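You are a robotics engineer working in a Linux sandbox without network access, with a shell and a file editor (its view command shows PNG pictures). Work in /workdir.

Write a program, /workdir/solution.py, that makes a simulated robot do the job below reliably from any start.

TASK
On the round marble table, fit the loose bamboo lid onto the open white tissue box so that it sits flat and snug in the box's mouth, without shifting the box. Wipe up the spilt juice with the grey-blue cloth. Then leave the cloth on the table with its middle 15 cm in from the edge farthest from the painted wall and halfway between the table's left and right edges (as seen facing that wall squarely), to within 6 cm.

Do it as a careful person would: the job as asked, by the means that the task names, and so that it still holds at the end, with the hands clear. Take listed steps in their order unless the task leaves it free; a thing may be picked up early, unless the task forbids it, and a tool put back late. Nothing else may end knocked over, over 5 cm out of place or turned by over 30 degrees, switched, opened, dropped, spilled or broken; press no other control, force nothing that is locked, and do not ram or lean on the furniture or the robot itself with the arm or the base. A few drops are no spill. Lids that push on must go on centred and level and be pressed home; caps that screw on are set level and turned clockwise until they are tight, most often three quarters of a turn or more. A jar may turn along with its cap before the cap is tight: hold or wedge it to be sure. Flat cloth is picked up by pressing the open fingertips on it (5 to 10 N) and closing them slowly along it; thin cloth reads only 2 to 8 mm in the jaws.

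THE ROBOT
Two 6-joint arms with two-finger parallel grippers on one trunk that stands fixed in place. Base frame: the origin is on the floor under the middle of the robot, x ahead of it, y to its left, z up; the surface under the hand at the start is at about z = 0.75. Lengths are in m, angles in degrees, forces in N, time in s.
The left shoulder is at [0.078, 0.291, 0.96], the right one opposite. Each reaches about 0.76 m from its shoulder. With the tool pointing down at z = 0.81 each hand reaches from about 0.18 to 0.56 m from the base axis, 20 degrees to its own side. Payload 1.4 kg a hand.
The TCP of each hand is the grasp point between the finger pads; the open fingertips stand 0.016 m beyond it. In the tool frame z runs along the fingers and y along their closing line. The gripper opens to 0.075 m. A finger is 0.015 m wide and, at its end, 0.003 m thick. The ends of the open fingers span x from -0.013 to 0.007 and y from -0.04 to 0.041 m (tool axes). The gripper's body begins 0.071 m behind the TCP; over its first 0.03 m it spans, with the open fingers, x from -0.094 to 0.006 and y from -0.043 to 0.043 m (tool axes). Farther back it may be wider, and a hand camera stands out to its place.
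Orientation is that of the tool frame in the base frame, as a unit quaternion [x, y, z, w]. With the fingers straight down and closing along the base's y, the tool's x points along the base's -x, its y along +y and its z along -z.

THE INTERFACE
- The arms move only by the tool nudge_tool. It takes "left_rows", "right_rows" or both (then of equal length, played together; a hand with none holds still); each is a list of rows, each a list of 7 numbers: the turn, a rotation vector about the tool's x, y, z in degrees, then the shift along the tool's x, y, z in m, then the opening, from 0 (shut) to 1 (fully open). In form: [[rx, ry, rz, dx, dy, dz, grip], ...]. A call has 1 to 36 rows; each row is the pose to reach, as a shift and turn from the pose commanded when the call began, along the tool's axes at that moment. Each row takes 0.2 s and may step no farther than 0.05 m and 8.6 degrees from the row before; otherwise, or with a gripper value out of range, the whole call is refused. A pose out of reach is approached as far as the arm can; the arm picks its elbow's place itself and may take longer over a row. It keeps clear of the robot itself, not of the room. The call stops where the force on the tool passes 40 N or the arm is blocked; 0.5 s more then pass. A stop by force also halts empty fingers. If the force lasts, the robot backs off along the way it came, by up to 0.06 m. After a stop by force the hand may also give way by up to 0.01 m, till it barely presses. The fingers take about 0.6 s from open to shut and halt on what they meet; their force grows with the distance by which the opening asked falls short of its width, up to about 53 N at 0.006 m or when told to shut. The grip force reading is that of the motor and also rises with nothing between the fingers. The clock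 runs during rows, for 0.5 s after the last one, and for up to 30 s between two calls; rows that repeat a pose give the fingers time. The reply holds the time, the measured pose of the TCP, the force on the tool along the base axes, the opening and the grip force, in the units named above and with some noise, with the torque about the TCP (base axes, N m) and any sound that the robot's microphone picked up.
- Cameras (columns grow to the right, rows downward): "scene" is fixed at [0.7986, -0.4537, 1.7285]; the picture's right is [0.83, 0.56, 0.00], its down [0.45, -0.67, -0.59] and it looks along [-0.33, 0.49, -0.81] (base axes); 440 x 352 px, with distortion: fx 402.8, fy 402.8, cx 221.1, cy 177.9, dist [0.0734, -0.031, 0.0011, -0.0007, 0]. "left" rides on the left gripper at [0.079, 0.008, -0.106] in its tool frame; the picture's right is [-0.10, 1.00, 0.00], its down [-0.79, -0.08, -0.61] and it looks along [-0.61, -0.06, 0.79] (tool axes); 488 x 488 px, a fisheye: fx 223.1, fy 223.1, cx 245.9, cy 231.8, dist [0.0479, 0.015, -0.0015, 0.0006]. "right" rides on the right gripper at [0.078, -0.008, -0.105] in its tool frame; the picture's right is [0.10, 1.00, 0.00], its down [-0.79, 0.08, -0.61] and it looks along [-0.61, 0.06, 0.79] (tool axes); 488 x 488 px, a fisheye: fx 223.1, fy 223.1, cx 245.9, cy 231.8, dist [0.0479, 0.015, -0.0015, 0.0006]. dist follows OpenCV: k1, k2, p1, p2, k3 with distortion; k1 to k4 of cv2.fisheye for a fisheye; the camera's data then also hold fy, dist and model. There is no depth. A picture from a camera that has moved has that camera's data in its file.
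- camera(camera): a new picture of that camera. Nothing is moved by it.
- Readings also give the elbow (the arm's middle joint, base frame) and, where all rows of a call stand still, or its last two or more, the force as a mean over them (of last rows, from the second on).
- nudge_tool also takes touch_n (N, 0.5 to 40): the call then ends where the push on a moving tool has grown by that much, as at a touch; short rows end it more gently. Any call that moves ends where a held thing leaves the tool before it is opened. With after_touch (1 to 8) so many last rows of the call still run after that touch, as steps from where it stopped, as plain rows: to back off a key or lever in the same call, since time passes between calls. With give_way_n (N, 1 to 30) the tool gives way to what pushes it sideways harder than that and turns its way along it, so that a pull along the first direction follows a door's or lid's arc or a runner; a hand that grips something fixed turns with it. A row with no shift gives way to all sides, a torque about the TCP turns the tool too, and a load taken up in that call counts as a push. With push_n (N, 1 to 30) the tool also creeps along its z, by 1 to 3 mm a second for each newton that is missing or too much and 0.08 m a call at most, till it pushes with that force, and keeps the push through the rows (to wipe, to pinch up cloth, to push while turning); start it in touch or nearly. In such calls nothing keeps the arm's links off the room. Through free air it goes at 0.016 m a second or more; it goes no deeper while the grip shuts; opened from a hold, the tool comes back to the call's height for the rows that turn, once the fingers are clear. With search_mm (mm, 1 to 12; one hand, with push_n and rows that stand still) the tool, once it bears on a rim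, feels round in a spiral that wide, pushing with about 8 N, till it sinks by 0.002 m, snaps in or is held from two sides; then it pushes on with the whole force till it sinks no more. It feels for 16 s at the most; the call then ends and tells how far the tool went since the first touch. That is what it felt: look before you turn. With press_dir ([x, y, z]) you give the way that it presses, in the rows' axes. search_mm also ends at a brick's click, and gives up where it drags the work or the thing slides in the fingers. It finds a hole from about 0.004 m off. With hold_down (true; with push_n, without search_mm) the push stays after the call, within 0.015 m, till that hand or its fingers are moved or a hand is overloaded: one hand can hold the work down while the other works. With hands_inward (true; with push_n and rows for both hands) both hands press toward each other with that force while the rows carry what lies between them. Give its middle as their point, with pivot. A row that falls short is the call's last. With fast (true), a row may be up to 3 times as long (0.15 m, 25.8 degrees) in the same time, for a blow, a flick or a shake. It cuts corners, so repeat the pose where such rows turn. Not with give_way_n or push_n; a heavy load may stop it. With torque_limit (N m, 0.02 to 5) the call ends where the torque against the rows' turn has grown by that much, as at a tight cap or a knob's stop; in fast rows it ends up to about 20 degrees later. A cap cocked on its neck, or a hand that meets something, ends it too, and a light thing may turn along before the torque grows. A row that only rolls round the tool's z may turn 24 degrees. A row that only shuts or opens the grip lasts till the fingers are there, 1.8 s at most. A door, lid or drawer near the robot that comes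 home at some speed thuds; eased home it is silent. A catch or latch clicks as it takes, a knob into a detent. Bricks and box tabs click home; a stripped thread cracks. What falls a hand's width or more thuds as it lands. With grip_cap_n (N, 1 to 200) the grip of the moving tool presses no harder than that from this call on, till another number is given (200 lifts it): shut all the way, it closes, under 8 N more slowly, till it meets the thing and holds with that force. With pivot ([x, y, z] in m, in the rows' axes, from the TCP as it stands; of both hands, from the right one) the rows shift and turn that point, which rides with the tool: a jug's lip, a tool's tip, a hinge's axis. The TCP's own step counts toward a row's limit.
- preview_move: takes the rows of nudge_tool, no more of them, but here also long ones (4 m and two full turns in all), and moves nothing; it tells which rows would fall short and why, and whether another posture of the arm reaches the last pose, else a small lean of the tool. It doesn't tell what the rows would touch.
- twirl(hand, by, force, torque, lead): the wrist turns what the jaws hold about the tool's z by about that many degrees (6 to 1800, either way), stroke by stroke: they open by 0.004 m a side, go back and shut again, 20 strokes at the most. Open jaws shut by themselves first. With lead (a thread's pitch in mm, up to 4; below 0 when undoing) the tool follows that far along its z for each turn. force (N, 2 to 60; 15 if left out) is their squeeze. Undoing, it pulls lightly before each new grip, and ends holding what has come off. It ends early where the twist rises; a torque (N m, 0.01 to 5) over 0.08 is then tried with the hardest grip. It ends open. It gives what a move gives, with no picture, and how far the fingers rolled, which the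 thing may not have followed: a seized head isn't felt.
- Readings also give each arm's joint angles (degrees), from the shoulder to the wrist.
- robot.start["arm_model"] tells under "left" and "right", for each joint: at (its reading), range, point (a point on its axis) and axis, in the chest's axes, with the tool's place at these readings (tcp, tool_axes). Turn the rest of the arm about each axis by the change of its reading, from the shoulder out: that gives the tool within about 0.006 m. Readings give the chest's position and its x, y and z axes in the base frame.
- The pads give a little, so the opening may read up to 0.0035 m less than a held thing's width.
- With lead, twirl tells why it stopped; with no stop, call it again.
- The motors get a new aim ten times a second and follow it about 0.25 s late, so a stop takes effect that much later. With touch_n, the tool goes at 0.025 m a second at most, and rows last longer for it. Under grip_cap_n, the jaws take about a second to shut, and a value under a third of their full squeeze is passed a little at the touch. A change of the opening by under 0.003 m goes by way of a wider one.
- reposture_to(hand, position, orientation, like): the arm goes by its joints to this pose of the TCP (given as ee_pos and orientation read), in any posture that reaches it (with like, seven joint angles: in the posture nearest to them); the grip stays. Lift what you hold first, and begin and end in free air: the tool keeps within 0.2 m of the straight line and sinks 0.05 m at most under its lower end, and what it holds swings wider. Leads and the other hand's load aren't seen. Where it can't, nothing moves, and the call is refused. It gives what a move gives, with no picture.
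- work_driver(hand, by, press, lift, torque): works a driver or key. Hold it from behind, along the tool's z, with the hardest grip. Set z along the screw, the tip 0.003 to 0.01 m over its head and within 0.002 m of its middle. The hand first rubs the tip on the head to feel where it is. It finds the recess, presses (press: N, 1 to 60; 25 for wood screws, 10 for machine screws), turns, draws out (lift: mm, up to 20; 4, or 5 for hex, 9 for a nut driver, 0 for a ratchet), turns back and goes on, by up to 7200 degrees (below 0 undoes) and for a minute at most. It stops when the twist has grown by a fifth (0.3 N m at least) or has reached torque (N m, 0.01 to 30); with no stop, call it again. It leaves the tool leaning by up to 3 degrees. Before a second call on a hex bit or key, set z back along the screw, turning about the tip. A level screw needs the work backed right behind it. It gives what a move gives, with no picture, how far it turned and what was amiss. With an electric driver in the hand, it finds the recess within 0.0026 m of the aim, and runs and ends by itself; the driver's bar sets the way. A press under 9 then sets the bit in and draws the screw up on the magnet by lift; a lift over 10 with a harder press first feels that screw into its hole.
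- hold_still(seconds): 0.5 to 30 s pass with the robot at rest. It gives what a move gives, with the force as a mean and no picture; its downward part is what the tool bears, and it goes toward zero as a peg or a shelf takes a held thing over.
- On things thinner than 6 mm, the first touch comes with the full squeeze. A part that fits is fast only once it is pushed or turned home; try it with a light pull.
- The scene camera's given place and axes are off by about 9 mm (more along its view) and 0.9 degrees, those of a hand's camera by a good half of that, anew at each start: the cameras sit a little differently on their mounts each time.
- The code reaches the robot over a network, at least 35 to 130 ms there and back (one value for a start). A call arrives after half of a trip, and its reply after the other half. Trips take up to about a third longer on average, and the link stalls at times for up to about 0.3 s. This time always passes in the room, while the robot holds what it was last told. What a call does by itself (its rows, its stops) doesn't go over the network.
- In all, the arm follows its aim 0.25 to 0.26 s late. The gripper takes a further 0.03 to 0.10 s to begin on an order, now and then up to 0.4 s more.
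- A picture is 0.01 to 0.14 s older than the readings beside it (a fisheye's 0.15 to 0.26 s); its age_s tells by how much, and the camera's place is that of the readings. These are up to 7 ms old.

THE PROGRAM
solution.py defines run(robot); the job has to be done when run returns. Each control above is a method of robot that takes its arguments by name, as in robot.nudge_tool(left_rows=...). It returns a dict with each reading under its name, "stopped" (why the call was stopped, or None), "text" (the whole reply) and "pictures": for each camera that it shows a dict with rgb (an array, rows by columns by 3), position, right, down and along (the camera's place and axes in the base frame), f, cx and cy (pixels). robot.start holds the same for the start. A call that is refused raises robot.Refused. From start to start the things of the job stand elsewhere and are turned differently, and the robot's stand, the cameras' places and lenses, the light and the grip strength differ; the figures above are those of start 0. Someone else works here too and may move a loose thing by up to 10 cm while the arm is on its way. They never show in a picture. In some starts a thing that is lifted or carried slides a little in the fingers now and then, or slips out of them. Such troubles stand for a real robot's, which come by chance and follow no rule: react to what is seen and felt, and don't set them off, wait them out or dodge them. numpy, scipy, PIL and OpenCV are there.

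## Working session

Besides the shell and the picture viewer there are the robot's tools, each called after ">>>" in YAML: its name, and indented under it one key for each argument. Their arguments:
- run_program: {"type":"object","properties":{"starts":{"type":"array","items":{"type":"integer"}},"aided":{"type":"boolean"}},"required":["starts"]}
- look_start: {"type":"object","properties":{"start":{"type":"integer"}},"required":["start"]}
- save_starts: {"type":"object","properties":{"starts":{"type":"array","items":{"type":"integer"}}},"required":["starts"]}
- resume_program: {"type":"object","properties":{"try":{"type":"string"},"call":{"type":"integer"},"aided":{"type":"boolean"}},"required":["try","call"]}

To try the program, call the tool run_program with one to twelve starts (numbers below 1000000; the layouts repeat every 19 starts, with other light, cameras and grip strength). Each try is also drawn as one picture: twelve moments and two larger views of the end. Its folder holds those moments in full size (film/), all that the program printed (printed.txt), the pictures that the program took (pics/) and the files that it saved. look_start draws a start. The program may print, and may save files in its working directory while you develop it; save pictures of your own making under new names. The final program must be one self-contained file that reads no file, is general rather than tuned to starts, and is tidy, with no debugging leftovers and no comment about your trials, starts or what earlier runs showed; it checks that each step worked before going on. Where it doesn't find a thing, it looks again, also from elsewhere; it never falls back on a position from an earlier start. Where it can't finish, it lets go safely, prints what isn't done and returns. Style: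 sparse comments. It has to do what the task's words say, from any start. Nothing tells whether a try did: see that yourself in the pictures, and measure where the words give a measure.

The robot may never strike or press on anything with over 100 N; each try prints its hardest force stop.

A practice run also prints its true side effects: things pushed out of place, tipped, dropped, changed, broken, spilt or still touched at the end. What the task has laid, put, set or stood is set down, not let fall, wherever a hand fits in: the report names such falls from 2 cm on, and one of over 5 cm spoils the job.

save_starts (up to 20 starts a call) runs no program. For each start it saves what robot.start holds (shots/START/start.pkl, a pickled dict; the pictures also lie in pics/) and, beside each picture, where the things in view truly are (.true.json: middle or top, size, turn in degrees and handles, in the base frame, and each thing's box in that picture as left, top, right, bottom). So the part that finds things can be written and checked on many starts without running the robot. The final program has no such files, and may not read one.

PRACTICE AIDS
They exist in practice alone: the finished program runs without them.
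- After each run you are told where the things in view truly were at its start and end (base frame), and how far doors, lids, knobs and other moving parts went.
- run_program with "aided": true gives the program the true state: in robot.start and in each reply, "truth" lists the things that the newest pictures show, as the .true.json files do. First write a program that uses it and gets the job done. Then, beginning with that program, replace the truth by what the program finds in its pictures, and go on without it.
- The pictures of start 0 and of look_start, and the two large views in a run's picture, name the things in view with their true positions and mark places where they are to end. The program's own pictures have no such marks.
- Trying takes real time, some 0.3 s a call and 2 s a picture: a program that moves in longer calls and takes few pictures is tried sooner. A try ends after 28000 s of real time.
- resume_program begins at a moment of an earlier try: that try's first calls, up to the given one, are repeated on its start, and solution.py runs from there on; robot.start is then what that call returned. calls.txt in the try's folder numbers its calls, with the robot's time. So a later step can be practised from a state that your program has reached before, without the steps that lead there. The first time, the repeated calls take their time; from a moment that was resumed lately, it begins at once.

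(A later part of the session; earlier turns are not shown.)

View /workdir/tmp/m026a.png

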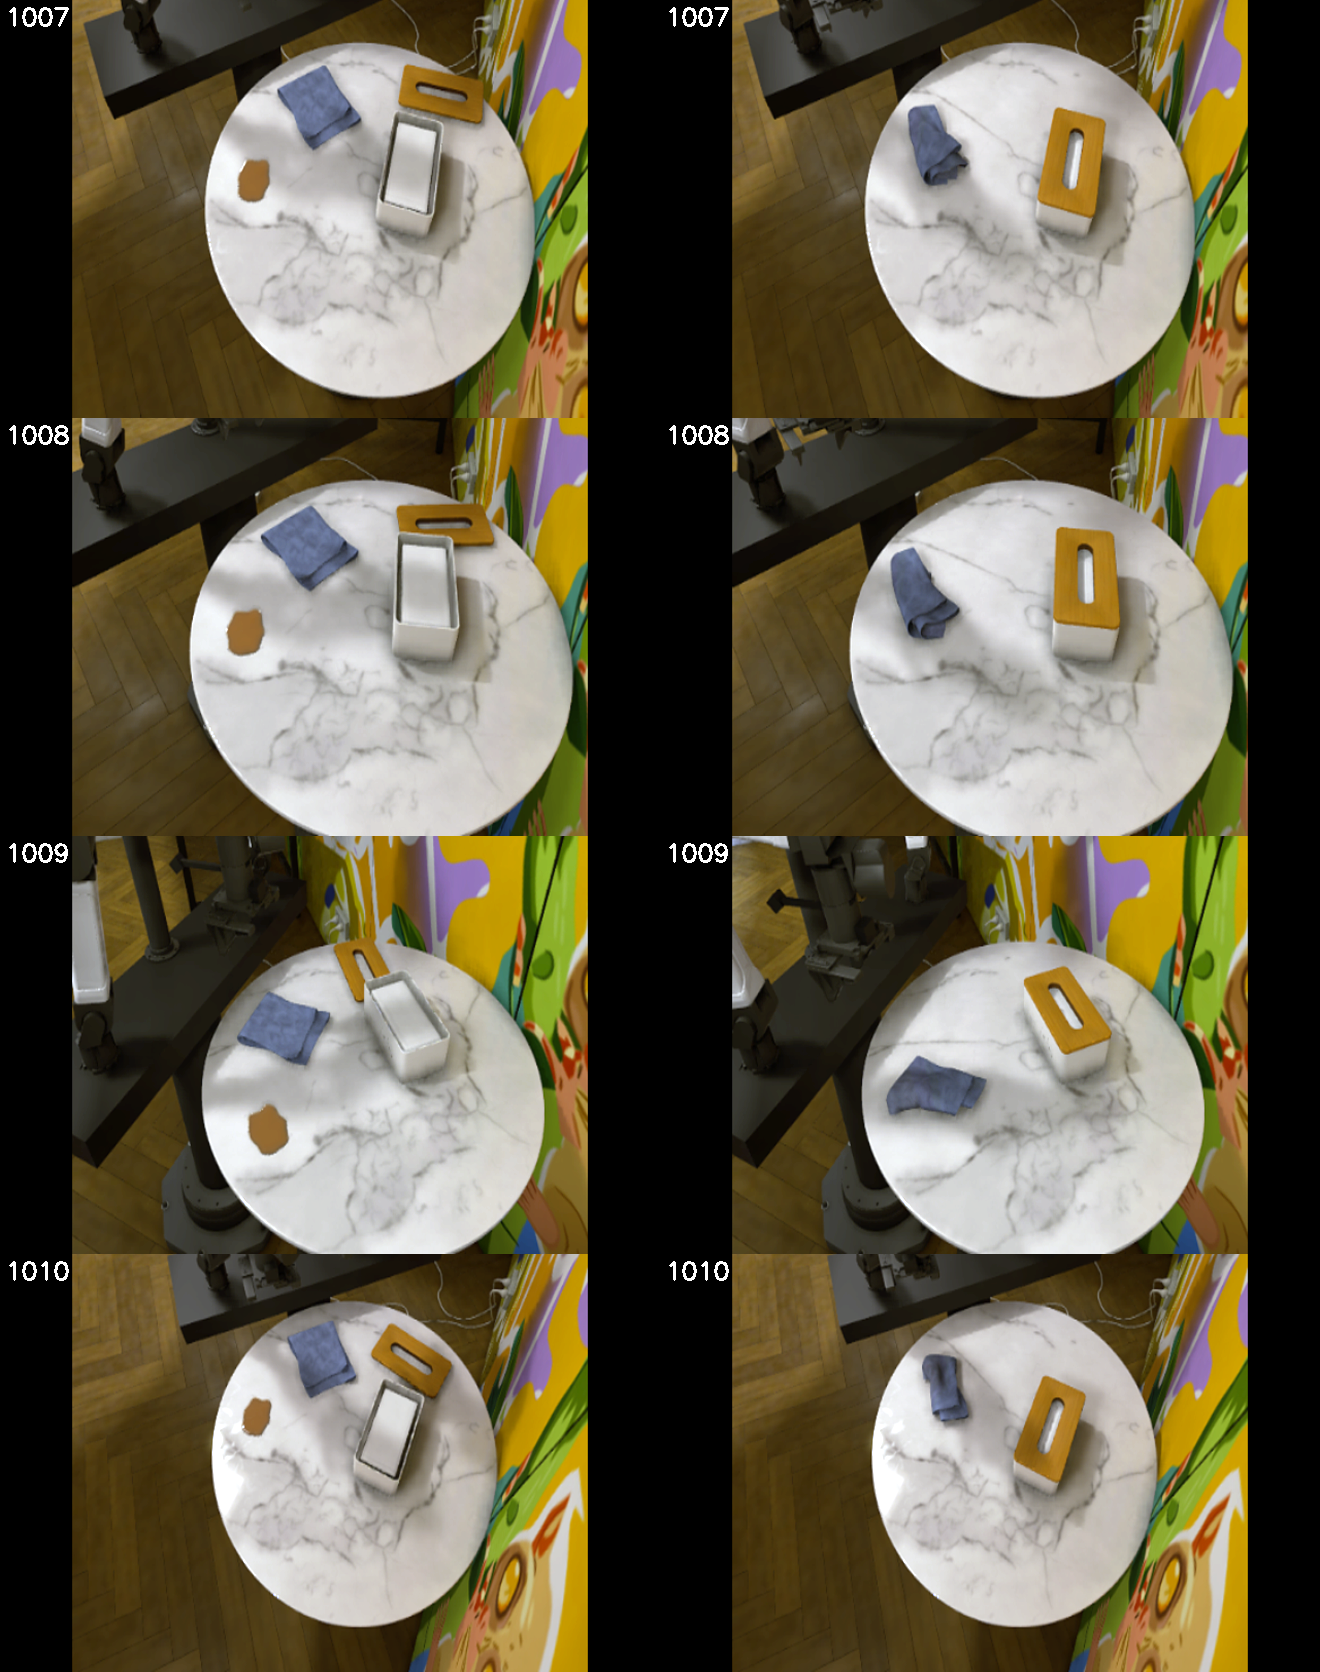

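View /workdir/tmp/m026b.png

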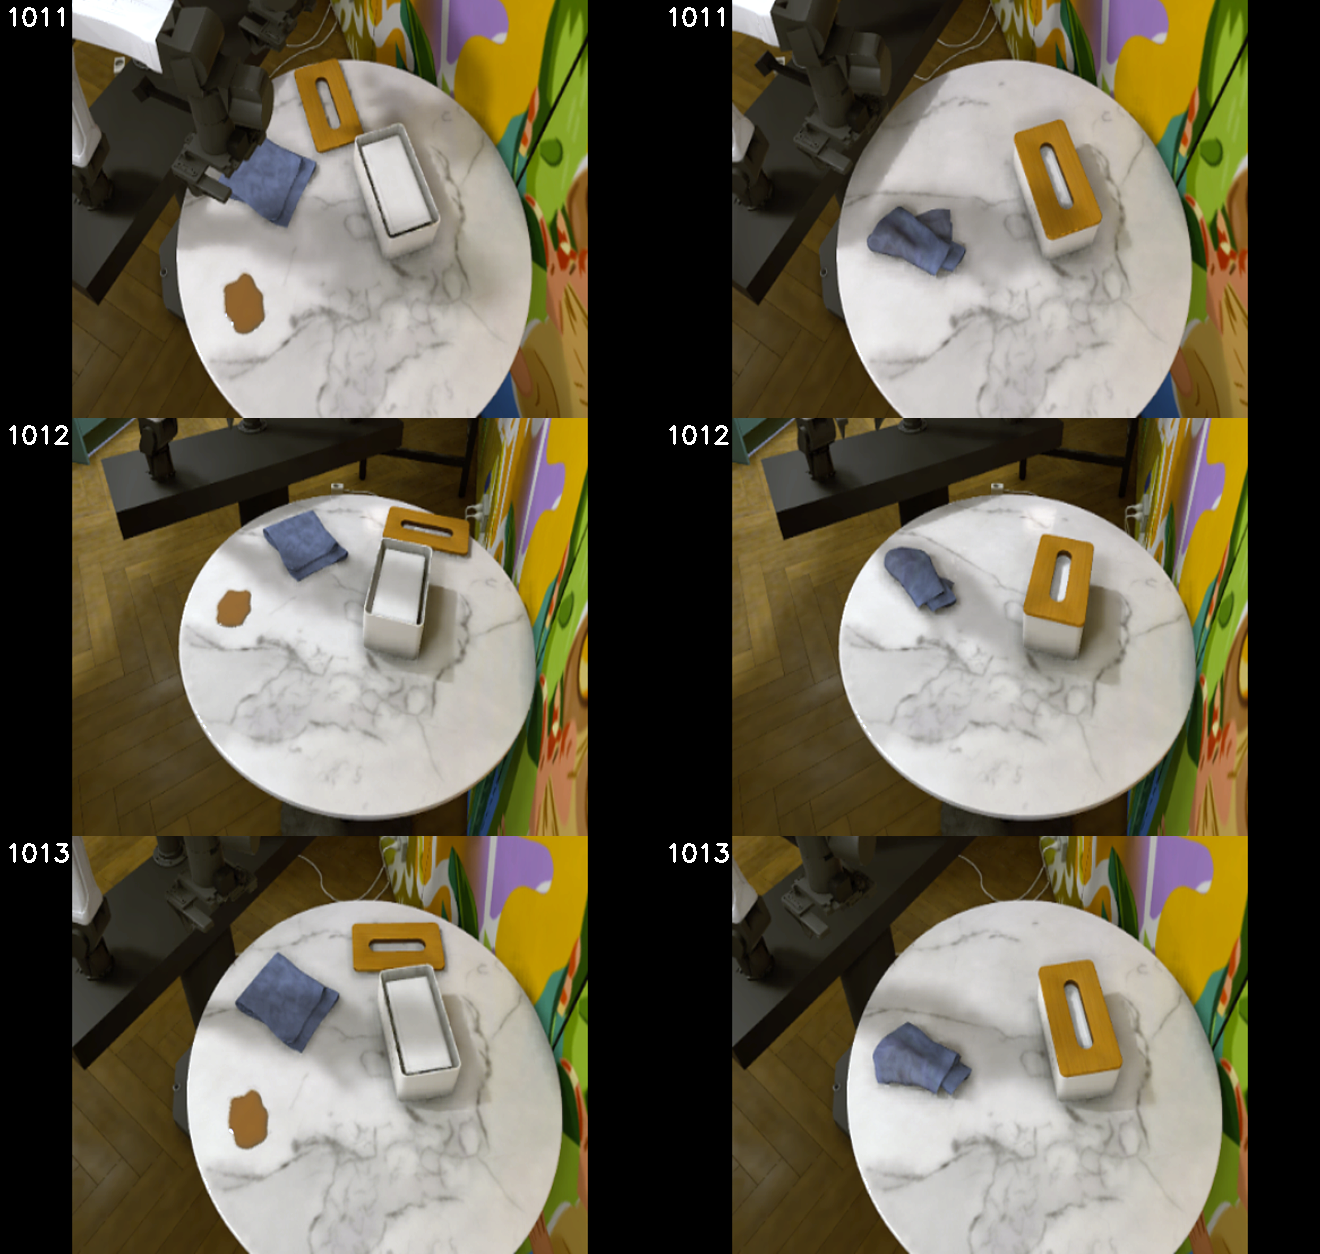

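View /workdir/tmp/m026c.png

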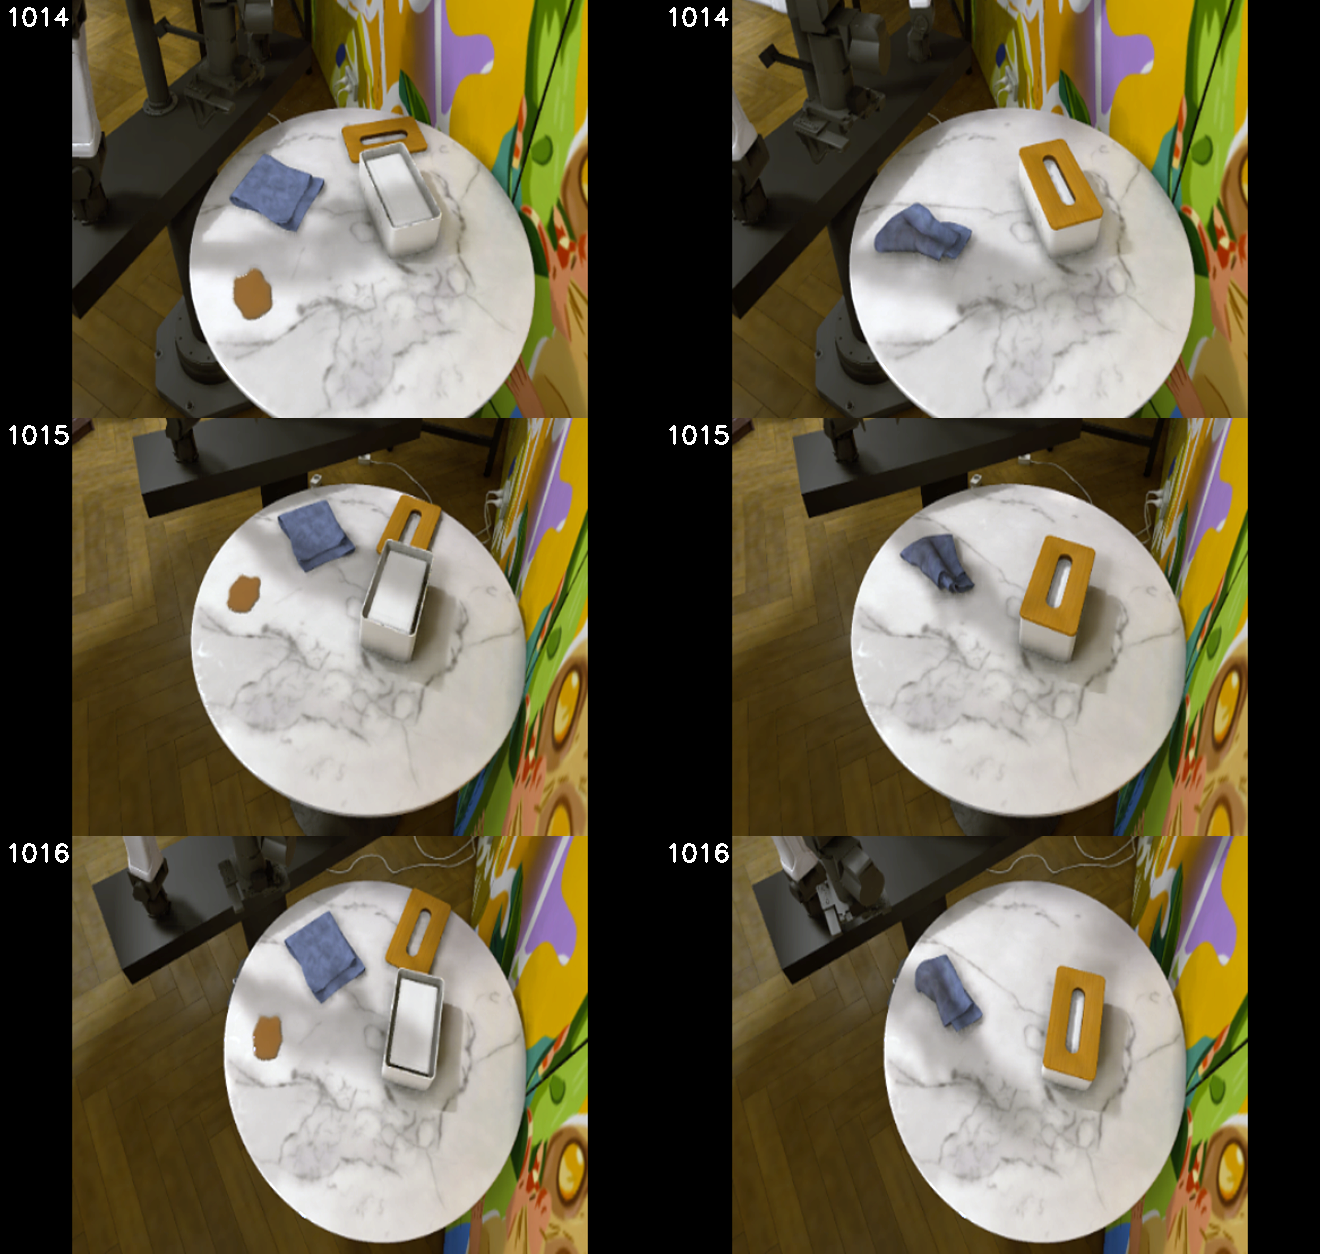

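```bash
cd /workdir; for s in 1007 1008 1009 1010 1011 1012 1013 1014 1015 1016; do echo == $s; ls runs/026_start$s/pics | grep png | sed 's/.png//; s/_scene/S/; s/_left/L/; s/_right/R/' | tr '\n' ' '; echo; done; cat src/job.py
```

```text
== 1007
000L 000R 000S 001S 002S 006R 010R 011R 012S 014L 017L 024L 026L 029L 031R 035R 039R 042R 049R 052R 056R 060R 065R 067S 068S 069S 070S 073S 075R 077R 103S 116S 126S 129S 131R 133R 155S 
== 1008
000L 000R 000S 001S 002S 006R 010R 011R 012S 015L 017L 021L 023L 025L 031L 034L 036L 039R 042R 046R 052R 056R 060R 063R 069R 071S 072S 073S 074S 077S 079R 081R 106S 119S 129S 132S 134R 136R 157S 
== 1009
000L 000R 000S 001S 002S 006R 012R 013R 014S 016L 019L 021L 025L 027L 030L 035L 038L 040L 043R 046R 050R 054R 060R 063R 067R 070R 074R 079R 082S 083S 084S 085S 088S 090R 092R 116S 129S 140S 143S 145R 147R 168S 
== 1010
000L 000R 000S 001S 002S 006R 010R 011R 012S 014L 017L 024L 026L 028L 031R 034R 038R 042R 048R 051R 055R 060R 063S 064S 065S 066S 069S 071R 073R 097S 109S 120S 
== 1011
000L 000R 000S 001S 002S 006R 009R 010R 012S 014S 016L 019L 021L 027L 030L 032L 035R 038R 042R 046R 052R 056R 060R 065R 068S 069S 070S 071S 074S 076R 078R 102S 114S 124S 
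== 1012
000L 000R 000S 001S 002S 006R 012R 013R 014S 017L 019L 025L 027L 030L 032R 036R 040R 043R 047R 053R 057R 061R 067R 070R 074R 078R 081R 085R 090R 092S 093S 094S 095S 098S 100R 102R 128S 140S 149S 152S 154R 156R 178S 
== 1013
000L 000R 000S 001S 002S 006R 010R 011R 012S 015L 017L 024L 027L 029L 032R 035R 039R 043R 049R 052R 056R 060R 065R 067S 068S 069S 070S 073S 075R 077R 102S 115S 124S 
== 1014
000L 000R 000S 001S 002S 006R 010R 011R 012S 015L 017L 025L 028L 035R 036S 037R 040L 042L 050L 053L 055L 058R 061R 065R 069R 075R 078R 082R 086R 091R 093S 094S 095S 096S 099S 101R 103R 127S 138S 148S 
== 1015
000L 000R 000S 001S 002S 006R 010R 011R 012S 015L 017L 024L 027L 029L 032R 036R 039R 043R 049R 053R 057R 060R 064R 069R 072S 073S 074S 075S 078S 080R 082R 107S 119S 128S 
== 1016
000L 000R 000S 001S 002S 006R 010R 011R 012S 014L 017L 023L 025L 028L 030R 034R 038R 041R 048R 051R 055R 059R 062R 069R 072R 076R 080R 083R 087R 092R 095S 096S 097S 098S 101S 103R 105R 129S 141S 151S 


class Workplace:
    """The arms, the fixed camera, and where the table and the box are."""

    def __init__(self, robot):
        self.robot = robot
        self.left, self.right = Arm(robot, "left"), Arm(robot, "right")
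        self.scene_fix = np.eye(4)
        self.centre = self.radius = self.box = self.lid_top = None

    def scene(self):
        return View(self.robot.camera(camera="scene")["pictures"]["scene"]).moved(self.scene_fix)

    def seated_lid(self, view):
        if self.lid_top is None:
            return None
        T, share = find_lid(view, self.lid_top, 0.12, yaws_about(heading(self.box), 0.3))
        return T if share > 0.55 else None

    def hand_view(self, arm):
        """Set right by the seated lid, where that shows."""
        view = arm.look()
        lid = self.seated_lid(view)
        return view if lid is None else view.moved(level(self.lid_top, heading(lid)) @ np.linalg.inv(lid))

    def search(self, what, find, arms):
        """Look with the fixed camera, again with the arms out of the way, then from several places with the hands."""
        def views():
            yield self.scene()
            for arm in arms:
                arm.park()
            yield self.scene()
            for arm in arms:
                for spot in arm.lookouts():
                    arm.travel(spot)
                    yield self.hand_view(arm)
                arm.park()

        for view in views():
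            found = find(view)
            if found is not None:
                return found
        raise GiveUp(f"{what} wasn't found")

    def find_table(self):
        self.centre, self.radius = self.search("the table", find_table, (self.right, self.left))


class Watch:
    """The right hand's camera at rest beside the box. Its views are placed so that they show the box at work.box."""

    def __init__(self, work):
        self.work, self.arm = work, work.right
        self.reference = self.fix = None
        self.rim_felt = False

    def set_up(self):
        def spot(view):
            T, share = find_box(view, np.r_[work.centre[:2], RIM_Z], work.radius - 0.04, yaws_about(0))
            return T if share > 0.5 else None

        work, arm = self.work, self.arm
        for _ in range(3):
            T = work.search("the box", spot, (arm,))
            work.box = facing_like(level([*T[:2, 3], RIM_Z], heading(T)), work.left.bearing(T))
            for distance, least in ((0.33, 0.42), (0.24, 0.55), (0.24, 0.55)):
                arm.travel(self.viewpoint(distance), grip=0)
                arm.settle()
                before = work.box
                if not self.measure(least):
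                    break
                if distance < 0.3 and apart(before, work.box)[0] < 0.03 and self.look() is not None:
                    return
            arm.park()
        raise GiveUp("the box couldn't be made out from the hand")

    def viewpoint(self, distance):
        """Beside the box's far half and pointing past its end, to leave room for the other hand."""
        options = itertools.product(range(5), range(5), (0, -1, 1, -2))
        for farther, flatter, aside in sorted(options, key=lambda o: o[0] + 0.8 * o[1] + 3 * abs(o[2])):
            around = np.radians(-68 + 15 * aside)
            eye = np.r_[(distance + 0.02 * farther) * np.array([np.cos(around), np.sin(around)]), 0.16]
            R = tool_axes(around + np.radians(160), np.radians(35 + 5 * flatter))
            T = self.work.box @ pose(eye - R @ HAND_CAMERA, R)
            if self.arm.reaches(T):
                return T
        raise GiveUp("the box is out of reach")

    def measure(self, least):
        work, view = self.work, self.arm.look()
        for radius, spread in ((0.12, 0.14), (0.18, 0.7)):
            seen, share = find_box(view, work.box[:3, 3], radius, yaws_about(heading(work.box), spread))
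            if share > least:
                hand = self.arm.pose[:3, 3]
                upright = rot(UP * heading(seen)) @ seen[:3, :3].T
                work.box = level([*(hand + upright @ (seen[:3, 3] - hand))[:2], RIM_Z], heading(seen))
                self.fix = work.box @ np.linalg.inv(seen)
                self.reference, self.rim_felt = view.moved(self.fix), False
                return True
        return False

    def look(self):
        """A new view, or None if the camera has moved too much."""
        return steadied(self.arm.look().moved(self.fix), self.reference, self.work.box[:3, 3])

    def lid(self, guess, view=None):
        view = view or self.look()
        if view is None:
            return None
        seen, share = follow_lid(view, guess)
        if share < 0.62:
            seen, share = find_lid(view, guess[:3, 3], 0.08, yaws_about(heading(guess), 0.35), (-0.02, 0, 0.02))
        return facing_like(seen, heading(guess)) if share > 0.55 else None

    def box_stayed(self, view, lid):
        cover = lid_outline(lid)
        then, now = (track(v.without(cover), filled_box_edges, self.work.box, (6, 4, 3, 2), flat=True)
                     for v in (self.reference, view))
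        return now[1] > 0.65 * then[1] and apart(now[0], then[0])[0] < 0.003

    def feel_rim(self, lid):
        """The lid lying across the rim shows its plane better than its own faint edges do. Gives the correction."""
        rim = lid @ pose(-UP * LID["height"])
        fix = level([*rim[:2, 3], RIM_Z], heading(rim)) @ np.linalg.inv(rim)
        if abs(rim[2, 3] - RIM_Z) > 0.008 or apart(fix, np.eye(4))[1] > 0.05:
            return np.eye(4)
        view, box = self.reference.moved(fix), fix @ self.work.box
        sight = box[:3, 3] - view.p
        box = level(view.p + sight * (RIM_Z - view.p[2]) / sight[2], heading(box))
        self.work.box = track(view, box_edges, box, (5, 4, 3, 2), flat=True)[0]
        self.reference, self.fix, self.rim_felt = view, fix @ self.fix, True
        return fix

    def is_seated(self, lid):
        """With its plug on the rim, one corner or more would stand by the lid's whole height over it."""
        if lid is None or not self.rim_felt:
            return False
        sunk = RIM_Z + LID["height"] - lid_corners(lid)[:, 2]
        return 0.0021 < sunk.min() and sunk.max() < 0.009 and apart(lid, self.work.box)[0] < 0.01


class LidJob:
    def __init__(self, work):
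        self.work, self.arm, self.watch = work, work.left, Watch(work)
        self.good_grip = self.picked_at = self.run_up = None

    def do(self):
        """Gives a view from beside the box, in the frame of the seated lid."""
        work, arm = self.work, self.arm
        self.watch.set_up()
        for _ in range(8):
            held = self.pick(work.search("the lid", self.spot, (arm,)))
            if held is not None and self.seat(held):
                arm.move(shifted(arm.aim, UP * 0.045), step=0.008)
            self.let_go()
            view = self.watch.look()
            if view is None:
                self.watch.set_up()
                continue
            lid, share = follow_lid(view, shifted(work.box, UP * LID["plate"]))
            if share > 0.6 and self.watch.is_seated(lid):
                return view.moved(np.linalg.inv(lid))
        raise GiveUp("the lid wouldn't go into the mouth")

    def spot(self, view):
        """The lid on the table or, once it has been lifted, on or against the box; else None."""
        work = self.work
        near = np.r_[work.centre[:2], TABLE_Z + LID["height"]]
        side = self.watch.look() if self.picked_at is not None else None
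        if side is not None:
            T, share = find_lid(side, work.box[:3, 3], 0.18, yaws_about(0), (0.012, -0.02, -0.045), (0.03, 0.4))
            if share > 0.65 and not lies_on_table(T):
                return T
        T, share = find_lid(view, near, work.radius, yaws_about(0))
        if share < 0.8:
            box, box_share = find_box(view, work.box[:3, 3], 0.1, yaws_about(heading(work.box), 0.14))
            if box_share > 0.5:
                T, share = find_lid(view.without(box_outline(box)), near, work.radius, yaws_about(0))
        return level([*T[:2, 3], near[2]], heading(T)) if share > 0.6 else None

    def plan_grip(self, lid):
        """One finger in the slot, one at a long edge. Gives the lid's pose, facing as gripped, and the tool's in it."""
        arm, box, options = self.arm, self.work.box, []
        for half, side, lean in itertools.product((0, 1), (-1, 1), (30, 35, 40, 45)):
            T = lid @ level([0, 0, 0], half * np.pi)
            grip = pose([-0.035, side * 0.04, 0.004], tool_axes(0, np.radians(lean)))
            room = clearance(T @ grip, box) if T[2, 3] < RIM_Z - 0.01 else 1.0
            if room > 0.003 and np.cos(heading(T) - arm.bearing(T)) > -0.3:
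                options.append((lean + 4 * side + 1500 * max(0.0, 0.025 - room), T, grip))
        options.sort(key=lambda option: option[0])
        for spare in (0.012, 0.0, -0.012):
            for _, T, grip in options:
                over_box = shifted(box @ grip, [spare, 0, 0])
                if arm.reaches(T @ grip, over_box, shifted(over_box, UP * 0.065)):
                    return T, grip
        raise GiveUp("the lid can't be reached where it lies")

    def pick(self, lid):
        """Lift the lid; gives its pose in the tool's frame, or None."""
        arm = self.arm
        for _ in range(4):
            lid, grip = self.plan_grip(lid)
            above = max(TABLE_Z + 0.14, lid[2, 3] + 0.075)
            arm.rise(above)
            arm.travel(at_height(lid @ grip, above), grip=1.0)
            view = arm.look()
            seen, share = follow_lid(view, lid)
            if share < 0.7:
                seen, share = find_lid(view, lid[:3, 3], 0.18, yaws_about(heading(lid)))
            if share < 0.55:
                return None
            seen = facing_like(seen, heading(lid))
            far, turned = apart(seen, lid)
            on_table = lies_on_table(seen)
            lid = level([*seen[:2, 3], TABLE_Z + LID["height"]], heading(seen)) if on_table else seen
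            if far > 0.04 or turned > 0.25:
                continue
            if not on_table and self.good_grip is not None:
                grip = at_height(grip, self.good_grip[2, 3] + 0.001)
            seen = self.straddle(seen, grip, on_table)
            if seen is not None:
                break
        else:
            return None
        held = self.in_hand(np.linalg.inv(arm.pose) @ seen) if self.close() else None
        if held is None:
            arm.move(grip=1.0, rest=3)
            return None
        if on_table:
            self.good_grip, self.picked_at = np.linalg.inv(held), arm.pose
        lifted = arm.rise(RIM_Z + 0.08, step=0.02)
        return self.in_hand(held) if lifted and arm.holds(LID_PINCH) else None

    def straddle(self, seen, grip, on_table):
        """Lower the open fingers round the strip beside the slot; gives the lid as then seen, or None."""
        arm = self.arm
        for height in (0.04, 0.0) if on_table else (0.04, 0.02, 0.0, 0.0):
            target = shifted(seen @ grip, UP * height)
            if height < 0.04:
                target = moved_as(arm.aim, arm.pose, target)
            if on_table:
                target = at_height(target, TABLE_Z + 0.019 + height)
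            if not arm.go(target, step=0.012):
                return None
            if on_table and height == 0:
                arm.touch_down()
            before = seen
            seen, share = follow_lid(arm.look(), seen)
            if share < 0.55 or apart(seen, before)[0] > 0.02:
                return None
        miss = (np.linalg.inv(seen) @ arm.pose - grip)[:3, 3]
        deep_enough = miss[2] < (0.011 if on_table else 0.005)
        return seen if deep_enough and abs(miss[0]) < 0.02 and abs(miss[1]) < 0.012 else None

    def close(self):
        strip = (LID["width"] - LID["gap"]) / 2
        return self.arm.move(grip=0, rest=5) and abs(self.arm.opening - strip) < 0.005

    def in_hand(self, guess):
        arm = self.arm
        seen, share = follow_lid(arm.look(), arm.pose @ guess)
        return np.linalg.inv(arm.pose) @ seen if share > 0.5 else None

    def seat(self, held):
        """Lay the lid askew on the rim to learn its plane, then lower it into the mouth. Ends with loose fingers."""
        work, arm, watch = self.work, self.arm, self.watch
        lid = self.bring_over(held)
        askew = -0.17 * np.sign(np.linalg.inv(held)[1, 3])
        aim, bias = arm.aim, np.zeros(3)
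        for _ in range(7):
            felt = watch.rim_felt
            goal = shifted(work.box, bias) if felt else work.box @ level([0, 0, 0], askew)
            lid = self.line_up(lid, aim, goal, 0.0011 if felt else 0.004)
            if lid is None:
                return False
            aim = arm.aim
            arm.move(shifted(aim, UP * (RIM_Z + 0.009 - lid[2, 3])), step=0.004)
            arm.move(grip=0.83, rest=4)
            lying = watch.lid(at_height(lid, RIM_Z + 0.011))
            if lying is None or apart(lying, lid)[0] > 0.012:
                return False
            if watch.is_seated(lying):
                return True
            if felt:
                # The side that stays high rests on the rim, so the mouth lies the other way.
                downhill = lying[:3, 2] * [1, 1, 0]
                downhill /= max(np.linalg.norm(downhill), 0.01)
                bias += downhill * max(0.0, (lying - goal)[:3, 3] @ downhill + 0.002)
            else:
                lid = watch.feel_rim(lying) @ lid
            if not self.close():
                arm.move(grip=0.83, rest=3)
                return False
            arm.move(shifted(arm.aim, UP * 0.03), step=0.008)
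        return False

    def bring_over(self, held):
        """Carry the lid to well over the box, which is measured anew if it has been moved; gives the lid's pose."""
        work, arm, watch = self.work, self.arm, self.watch
        for _ in range(3):
            guess = shifted(work.box, UP * 0.07)
            arm.travel(guess @ np.linalg.inv(held), step=0.025)
            if not arm.holds(LID_PINCH):
                return None
            view = watch.look()
            lid = view and watch.lid(guess, view)
            if lid is not None and watch.box_stayed(view, lid):
                self.run_up = arm.run_up(shifted(work.box, UP * 0.02) @ np.linalg.inv(held))
                return lid
            arm.park()
            watch.set_up()
        return None

    def line_up(self, lid, aim, goal, slack):
        """From a command and where it put the lid, bring that just over a goal; gives its pose, or None."""
        def miss():
            return np.abs(lid_corners(lid) - lid_corners(at_height(goal, lid[2, 3])))

        arm = self.arm
        for _ in range(12):
            if lid is None:
                break
            spare = 1.5 * max(0.0, miss()[:, 2].max() - 0.002) + 0.004 * (lid[2, 3] > RIM_Z + 0.05)
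            guess = at_height(goal, RIM_Z + min(0.021 + spare, 0.055))
            if not arm.come_down(guess @ np.linalg.inv(lid) @ aim, self.run_up):
                break
            lid, aim = self.watch.lid(guess) if arm.holds(LID_PINCH) else None, arm.aim
            if lid is not None and lid[2, 3] < RIM_Z + 0.03:
                if (miss() / [1, 1, 1.5]).max() < slack:
                    return lid
                slack += 0.0002
        return None

    def let_go(self):
        """Lay the lid back where it was picked up, if it is still held, and withdraw."""
        arm = self.arm
        if arm.holds(LID_PINCH) and self.picked_at is not None:
            arm.rise(RIM_Z + 0.08)
            arm.travel(at_height(self.picked_at, RIM_Z + 0.08))
            arm.go(shifted(self.picked_at, UP * 0.01), step=0.015)
            arm.touch_down()
        if arm.grip == 0:
            arm.move(grip=0.83, rest=3)
        arm.park()


class ClothJob:
    def __init__(self, work):
        self.work, self.arm = work, work.right
        self.goal = self.spill = None

    def survey(self, side_view):
        """With the lid's place known from the hands, true up the fixed camera; then find the wall and the spill."""
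        def pointing_error(view):
            lid = work.seated_lid(view)
            if lid is None:
                return None
            return turn_about(view.p, np.cross(unit(lid[:3, 3] - view.p), unit(work.lid_top - view.p)))

        def wall(view):
            lid = work.seated_lid(view)
            return None if lid is None else find_wall(view, side_view.moved(lid), work.centre, work.radius)

        def spill(view):
            lid = work.seated_lid(view)
            return find_spill(view if lid is None else view.without(box_outline(lid)), work.centre, work.radius - 0.015)

        work = self.work
        arms = work.right, work.left
        work.lid_top = work.box[:3, 3] + UP * LID["plate"]
        self.arm.park()
        work.scene_fix = work.search("the closed box", pointing_error, arms)
        work.find_table()
        self.goal = work.centre - (work.radius - CLOTH_INSET) * work.search("the painted wall", wall, arms)
        self.spill = work.search("the spill", spill, arms)

    def spot(self):
        work = self.work
        return work.search("the cloth", lambda view: find_cloth(view, work.centre, work.radius + 0.03), (self.arm,))

    def axes_for(self, cloth):
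        spots = (cloth, self.spill.mean(0), self.goal)
        for lean, yaw in itertools.product((0.0, 0.25, 0.5), (0.3, -0.2, 0.8, -0.7)):
            poses = [pose([*p[:2], z], tool_axes(yaw, lean)) for p in spots for z in (TABLE_Z + 0.02, TABLE_Z + 0.15)]
            if min(clearance(T, self.work.box) for T in poses) > 0.02 and self.arm.reaches(*poses):
                return tool_axes(yaw, lean)
        raise GiveUp("the cloth can't be reached where it lies")

    def take(self):
        """Pinch the cloth at its middle and raise it a little."""
        arm, cloth = self.arm, None
        for attempt in range(8):
            if cloth is None:
                arm.move(grip=1.0, rest=2)
                arm.park()
                cloth = self.spot()
            R = self.axes_for(cloth)
            arm.rise(TABLE_Z + 0.15)
            for height in (0.15, 0.075):
                arm.travel(pose([*cloth[:2], TABLE_Z + height], R), grip=1.0)
                before, cloth = cloth, find_cloth(arm.look(), cloth, 0.25)
                if cloth is None or np.linalg.norm(cloth - before) > 0.04:
                    break
            else:
                arm.move(pose([*cloth[:2], TABLE_Z + 0.025], R), step=0.012)
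                arm.press(0.018 + 0.001 * attempt)
                for grip in (0.8, 0.6, 0.4, 0.2, 0):
                    arm.move(grip=grip, rest=1 + 2 * (grip == 0))
                arm.move(shifted(arm.aim, UP * 0.035), step=0.01)
                if arm.holds(CLOTH_PINCH):
                    return
                cloth = None
        raise GiveUp("the cloth couldn't be picked up")

    def slide(self, *spots, lift=0.045, step=0.02):
        """Carry the cloth so low that it stays spread; tells whether it is still held."""
        arm = self.arm
        z = arm.aim[2, 3] if lift is None else TABLE_Z + lift
        made = arm.move(at_height(arm.aim, z), *(pose([*p[:2], z], arm.aim[:3, :3]) for p in spots), step=step)
        return made and arm.holds(CLOTH_PINCH)

    def wipe(self):
        """Wipe twice, and again as long as juice shows."""
        arm, juice, rounds, doubts = self.arm, self.spill, 0, 0
        for _ in range(10):
            if not arm.holds(CLOTH_PINCH):
                self.take()
            middle = juice.mean(0)
            if not self.slide(middle, lift=0.06):
                continue
            arm.press(0.018)
            if not self.slide(*self.strokes(juice), middle, lift=None, step=0.015):
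                continue
            if not self.slide(self.aside(doubts), lift=None):
                continue
            rounds += 1
            left_over = self.juice_left()
            if left_over is None or len(left_over):
                doubts += 1
            elif rounds > 1:
                return
            juice = self.spill if left_over is None else np.r_[self.spill, left_over]
        raise GiveUp("the table wasn't seen to be clean")

    def aside(self, choice):
        """One of the places where the cloth is clear of the spill and of the box."""
        middle, R = self.spill.mean(0), self.arm.aim[:3, :3]
        inward = unit(self.work.centre - middle)
        hands = [pose(middle + far * rot(UP * turn) @ inward + UP * 0.02, R)
                 for far in (0.2, 0.15) for turn in (0.7, -0.7, 0.0)]
        free = [T[:3, 3] for T in hands if clearance(T, self.work.box) > 0.07 and self.arm.reaches(T)]
        if not free:
            raise GiveUp("there is no room beside the spill")
        return free[choice % len(free)]

    def strokes(self, juice):
        """To and fro over the juice, keeping the fingers on the table."""
        work, middle, half = self.work, juice.mean(0), extent(juice)
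        along = self.arm.aim[:3, 1] * [1, 1, 0]
        across = np.cross(UP, along)
        lanes = np.linspace(-1, 1, 2 + int(half / 0.02)) * 0.8 * half
        for k, lane in enumerate(lanes):
            for end in (-1, 1)[::1 - 2 * (k % 2)]:
                out = middle + lane * across + end * (half + 0.025) * along - work.centre
                yield work.centre + out * min(1.0, (work.radius - 0.04) / np.linalg.norm(out))

    def juice_left(self):
        """The places round the spill that still show juice, or None if no camera sees the bare table there."""
        work, middle, half = self.work, self.spill.mean(0), extent(self.spill)
        for look in (work.scene, self.arm.look):
            view = look()
            t, seen, P = view.flatten(level(middle, 0), half, CELL)
            shown = seen & ((stony(t) + juice_like(t) > 0.4) | (t[..., 2] > 0.2))
            if shown[np.linalg.norm(P - middle, axis=-1) < half].mean() > 0.9:
                found = [p for p in patches(view, juice_like, middle, half + 0.06)
                         if len(p) > 1 and np.linalg.norm(p - work.centre, axis=1).max() < work.radius - 0.015]
                return np.concatenate(found) if found else np.zeros((0, 3))
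        return None

    def leave(self):
        """Gives how far the cloth ends from its place."""
        offset = np.zeros(3)
        for attempt in range(5):
            if not self.arm.holds(CLOTH_PINCH):
                self.take()
            carried = self.lay_down(self.goal + offset)
            miss = (self.goal - self.spot()) * [1, 1, 0]
            if np.linalg.norm(miss) < (0.03 if attempt < 3 else 0.045):
                return np.linalg.norm(miss)
            if carried:
                offset += 0.5 * miss * min(1.0, 0.05 / np.linalg.norm(miss))
        raise GiveUp("the cloth doesn't lie at its place")

    def lay_down(self, spot):
        """Lay the cloth there, if it is held, and withdraw; tells whether it got there."""
        arm = self.arm
        carried = arm.holds(CLOTH_PINCH) and self.slide(spot)
        if arm.holds(CLOTH_PINCH):
            arm.press(0.011)
        arm.move(grip=1.0, rest=4)
        arm.park()
        return carried


def run(robot):
    work = Workplace(robot)
    lid, cloth = LidJob(work), ClothJob(work)
    to_do = ["fit the lid", "wipe up the juice", "leave the cloth at its place"]
    try:
        work.find_table()
        side_view = lid.do()
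        to_do.pop(0)
        cloth.survey(side_view)
        cloth.wipe()
        to_do.pop(0)
        miss = cloth.leave()
        print(f"Done: the lid is seated, the juice is gone and the cloth lies {100 * miss:.1f} cm from its place.")
    except (GiveUp, robot.Refused) as reason:
        print(f"Stopped, as {reason}. Not done: {'; '.join(to_do)}.")
        lid.let_go()
        cloth.lay_down(cloth.goal)
```

```bash
cd /workdir; cat > tmp/sheet.py <<'EOF'
import sys, glob, cv2, numpy as np
out=sys.argv[1]; cols=int(sys.argv[2]); S=int(sys.argv[3])
tiles=[]
for a in sys.argv[4:]:
    d,names=a.split(':')
    for n in names.split(','):
        f=glob.glob(f'runs/{d}/pics/{n}_*.png')[0]
        im=cv2.imread(f).astype(float)
        im=np.clip(im*225/np.percentile(im.reshape(-1,3),98,axis=0),0,255).astype(np.uint8)
        h,w=im.shape[:2]; k=S/max(h,w)
        im=cv2.resize(im,(int(w*k),int(h*k)),interpolation=cv2.INTER_AREA)
        t=np.zeros((S,S,3),np.uint8); t[:im.shape[0],:im.shape[1]]=im
        cv2.putText(t,d.split('start')[1]+' '+f.split('/')[-1][:-4],(4,18),0,0.55,(0,255,0),2)
        tiles.append(t)
while len(tiles)%cols: tiles.append(np.zeros((S,S,3),np.uint8))
cv2.imwrite(out,np.vstack([np.hstack(tiles[i:i+cols]) for i in range(0,len(tiles),cols)]))
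EOF
python tmp/sheet.py tmp/s1.png 4 380 026_start1014:012,015,017,025,028,035,036,037,040,042,050,053
python tmp/sheet.py tmp/s2.png 5 320 026_start1008:012,015,017,021,023,025,031,034,036,039 026_start1009:014,016,019,021,025,027,030,035,038,040
sed -n 14,40p runs/026_start1014/calls.txt
```

```text
14 21.9 s camera
15 23.6 s nudge_tool
16 24.7 s nudge_tool
17 25.7 s nudge_tool
18 26.7 s nudge_tool
19 27.8 s nudge_tool
20 28.8 s nudge_tool
21 28.9 s camera
22 31.1 s nudge_tool
23 31.2 s camera
24 33.6 s nudge_tool
25 35.4 s nudge_tool
26 36.6 s nudge_tool
27 37.4 s reposture_to
28 40.4 s nudge_tool
29 40.5 s camera
30 41.5 s camera
31 41.6 s camera
32 48.6 s nudge_tool
33 48.7 s camera
34 50.9 s nudge_tool
35 51.0 s camera
36 52.7 s nudge_tool
37 53.7 s nudge_tool
38 54.7 s nudge_tool
39 55.7 s nudge_tool
40 56.7 s nudge_tool
```

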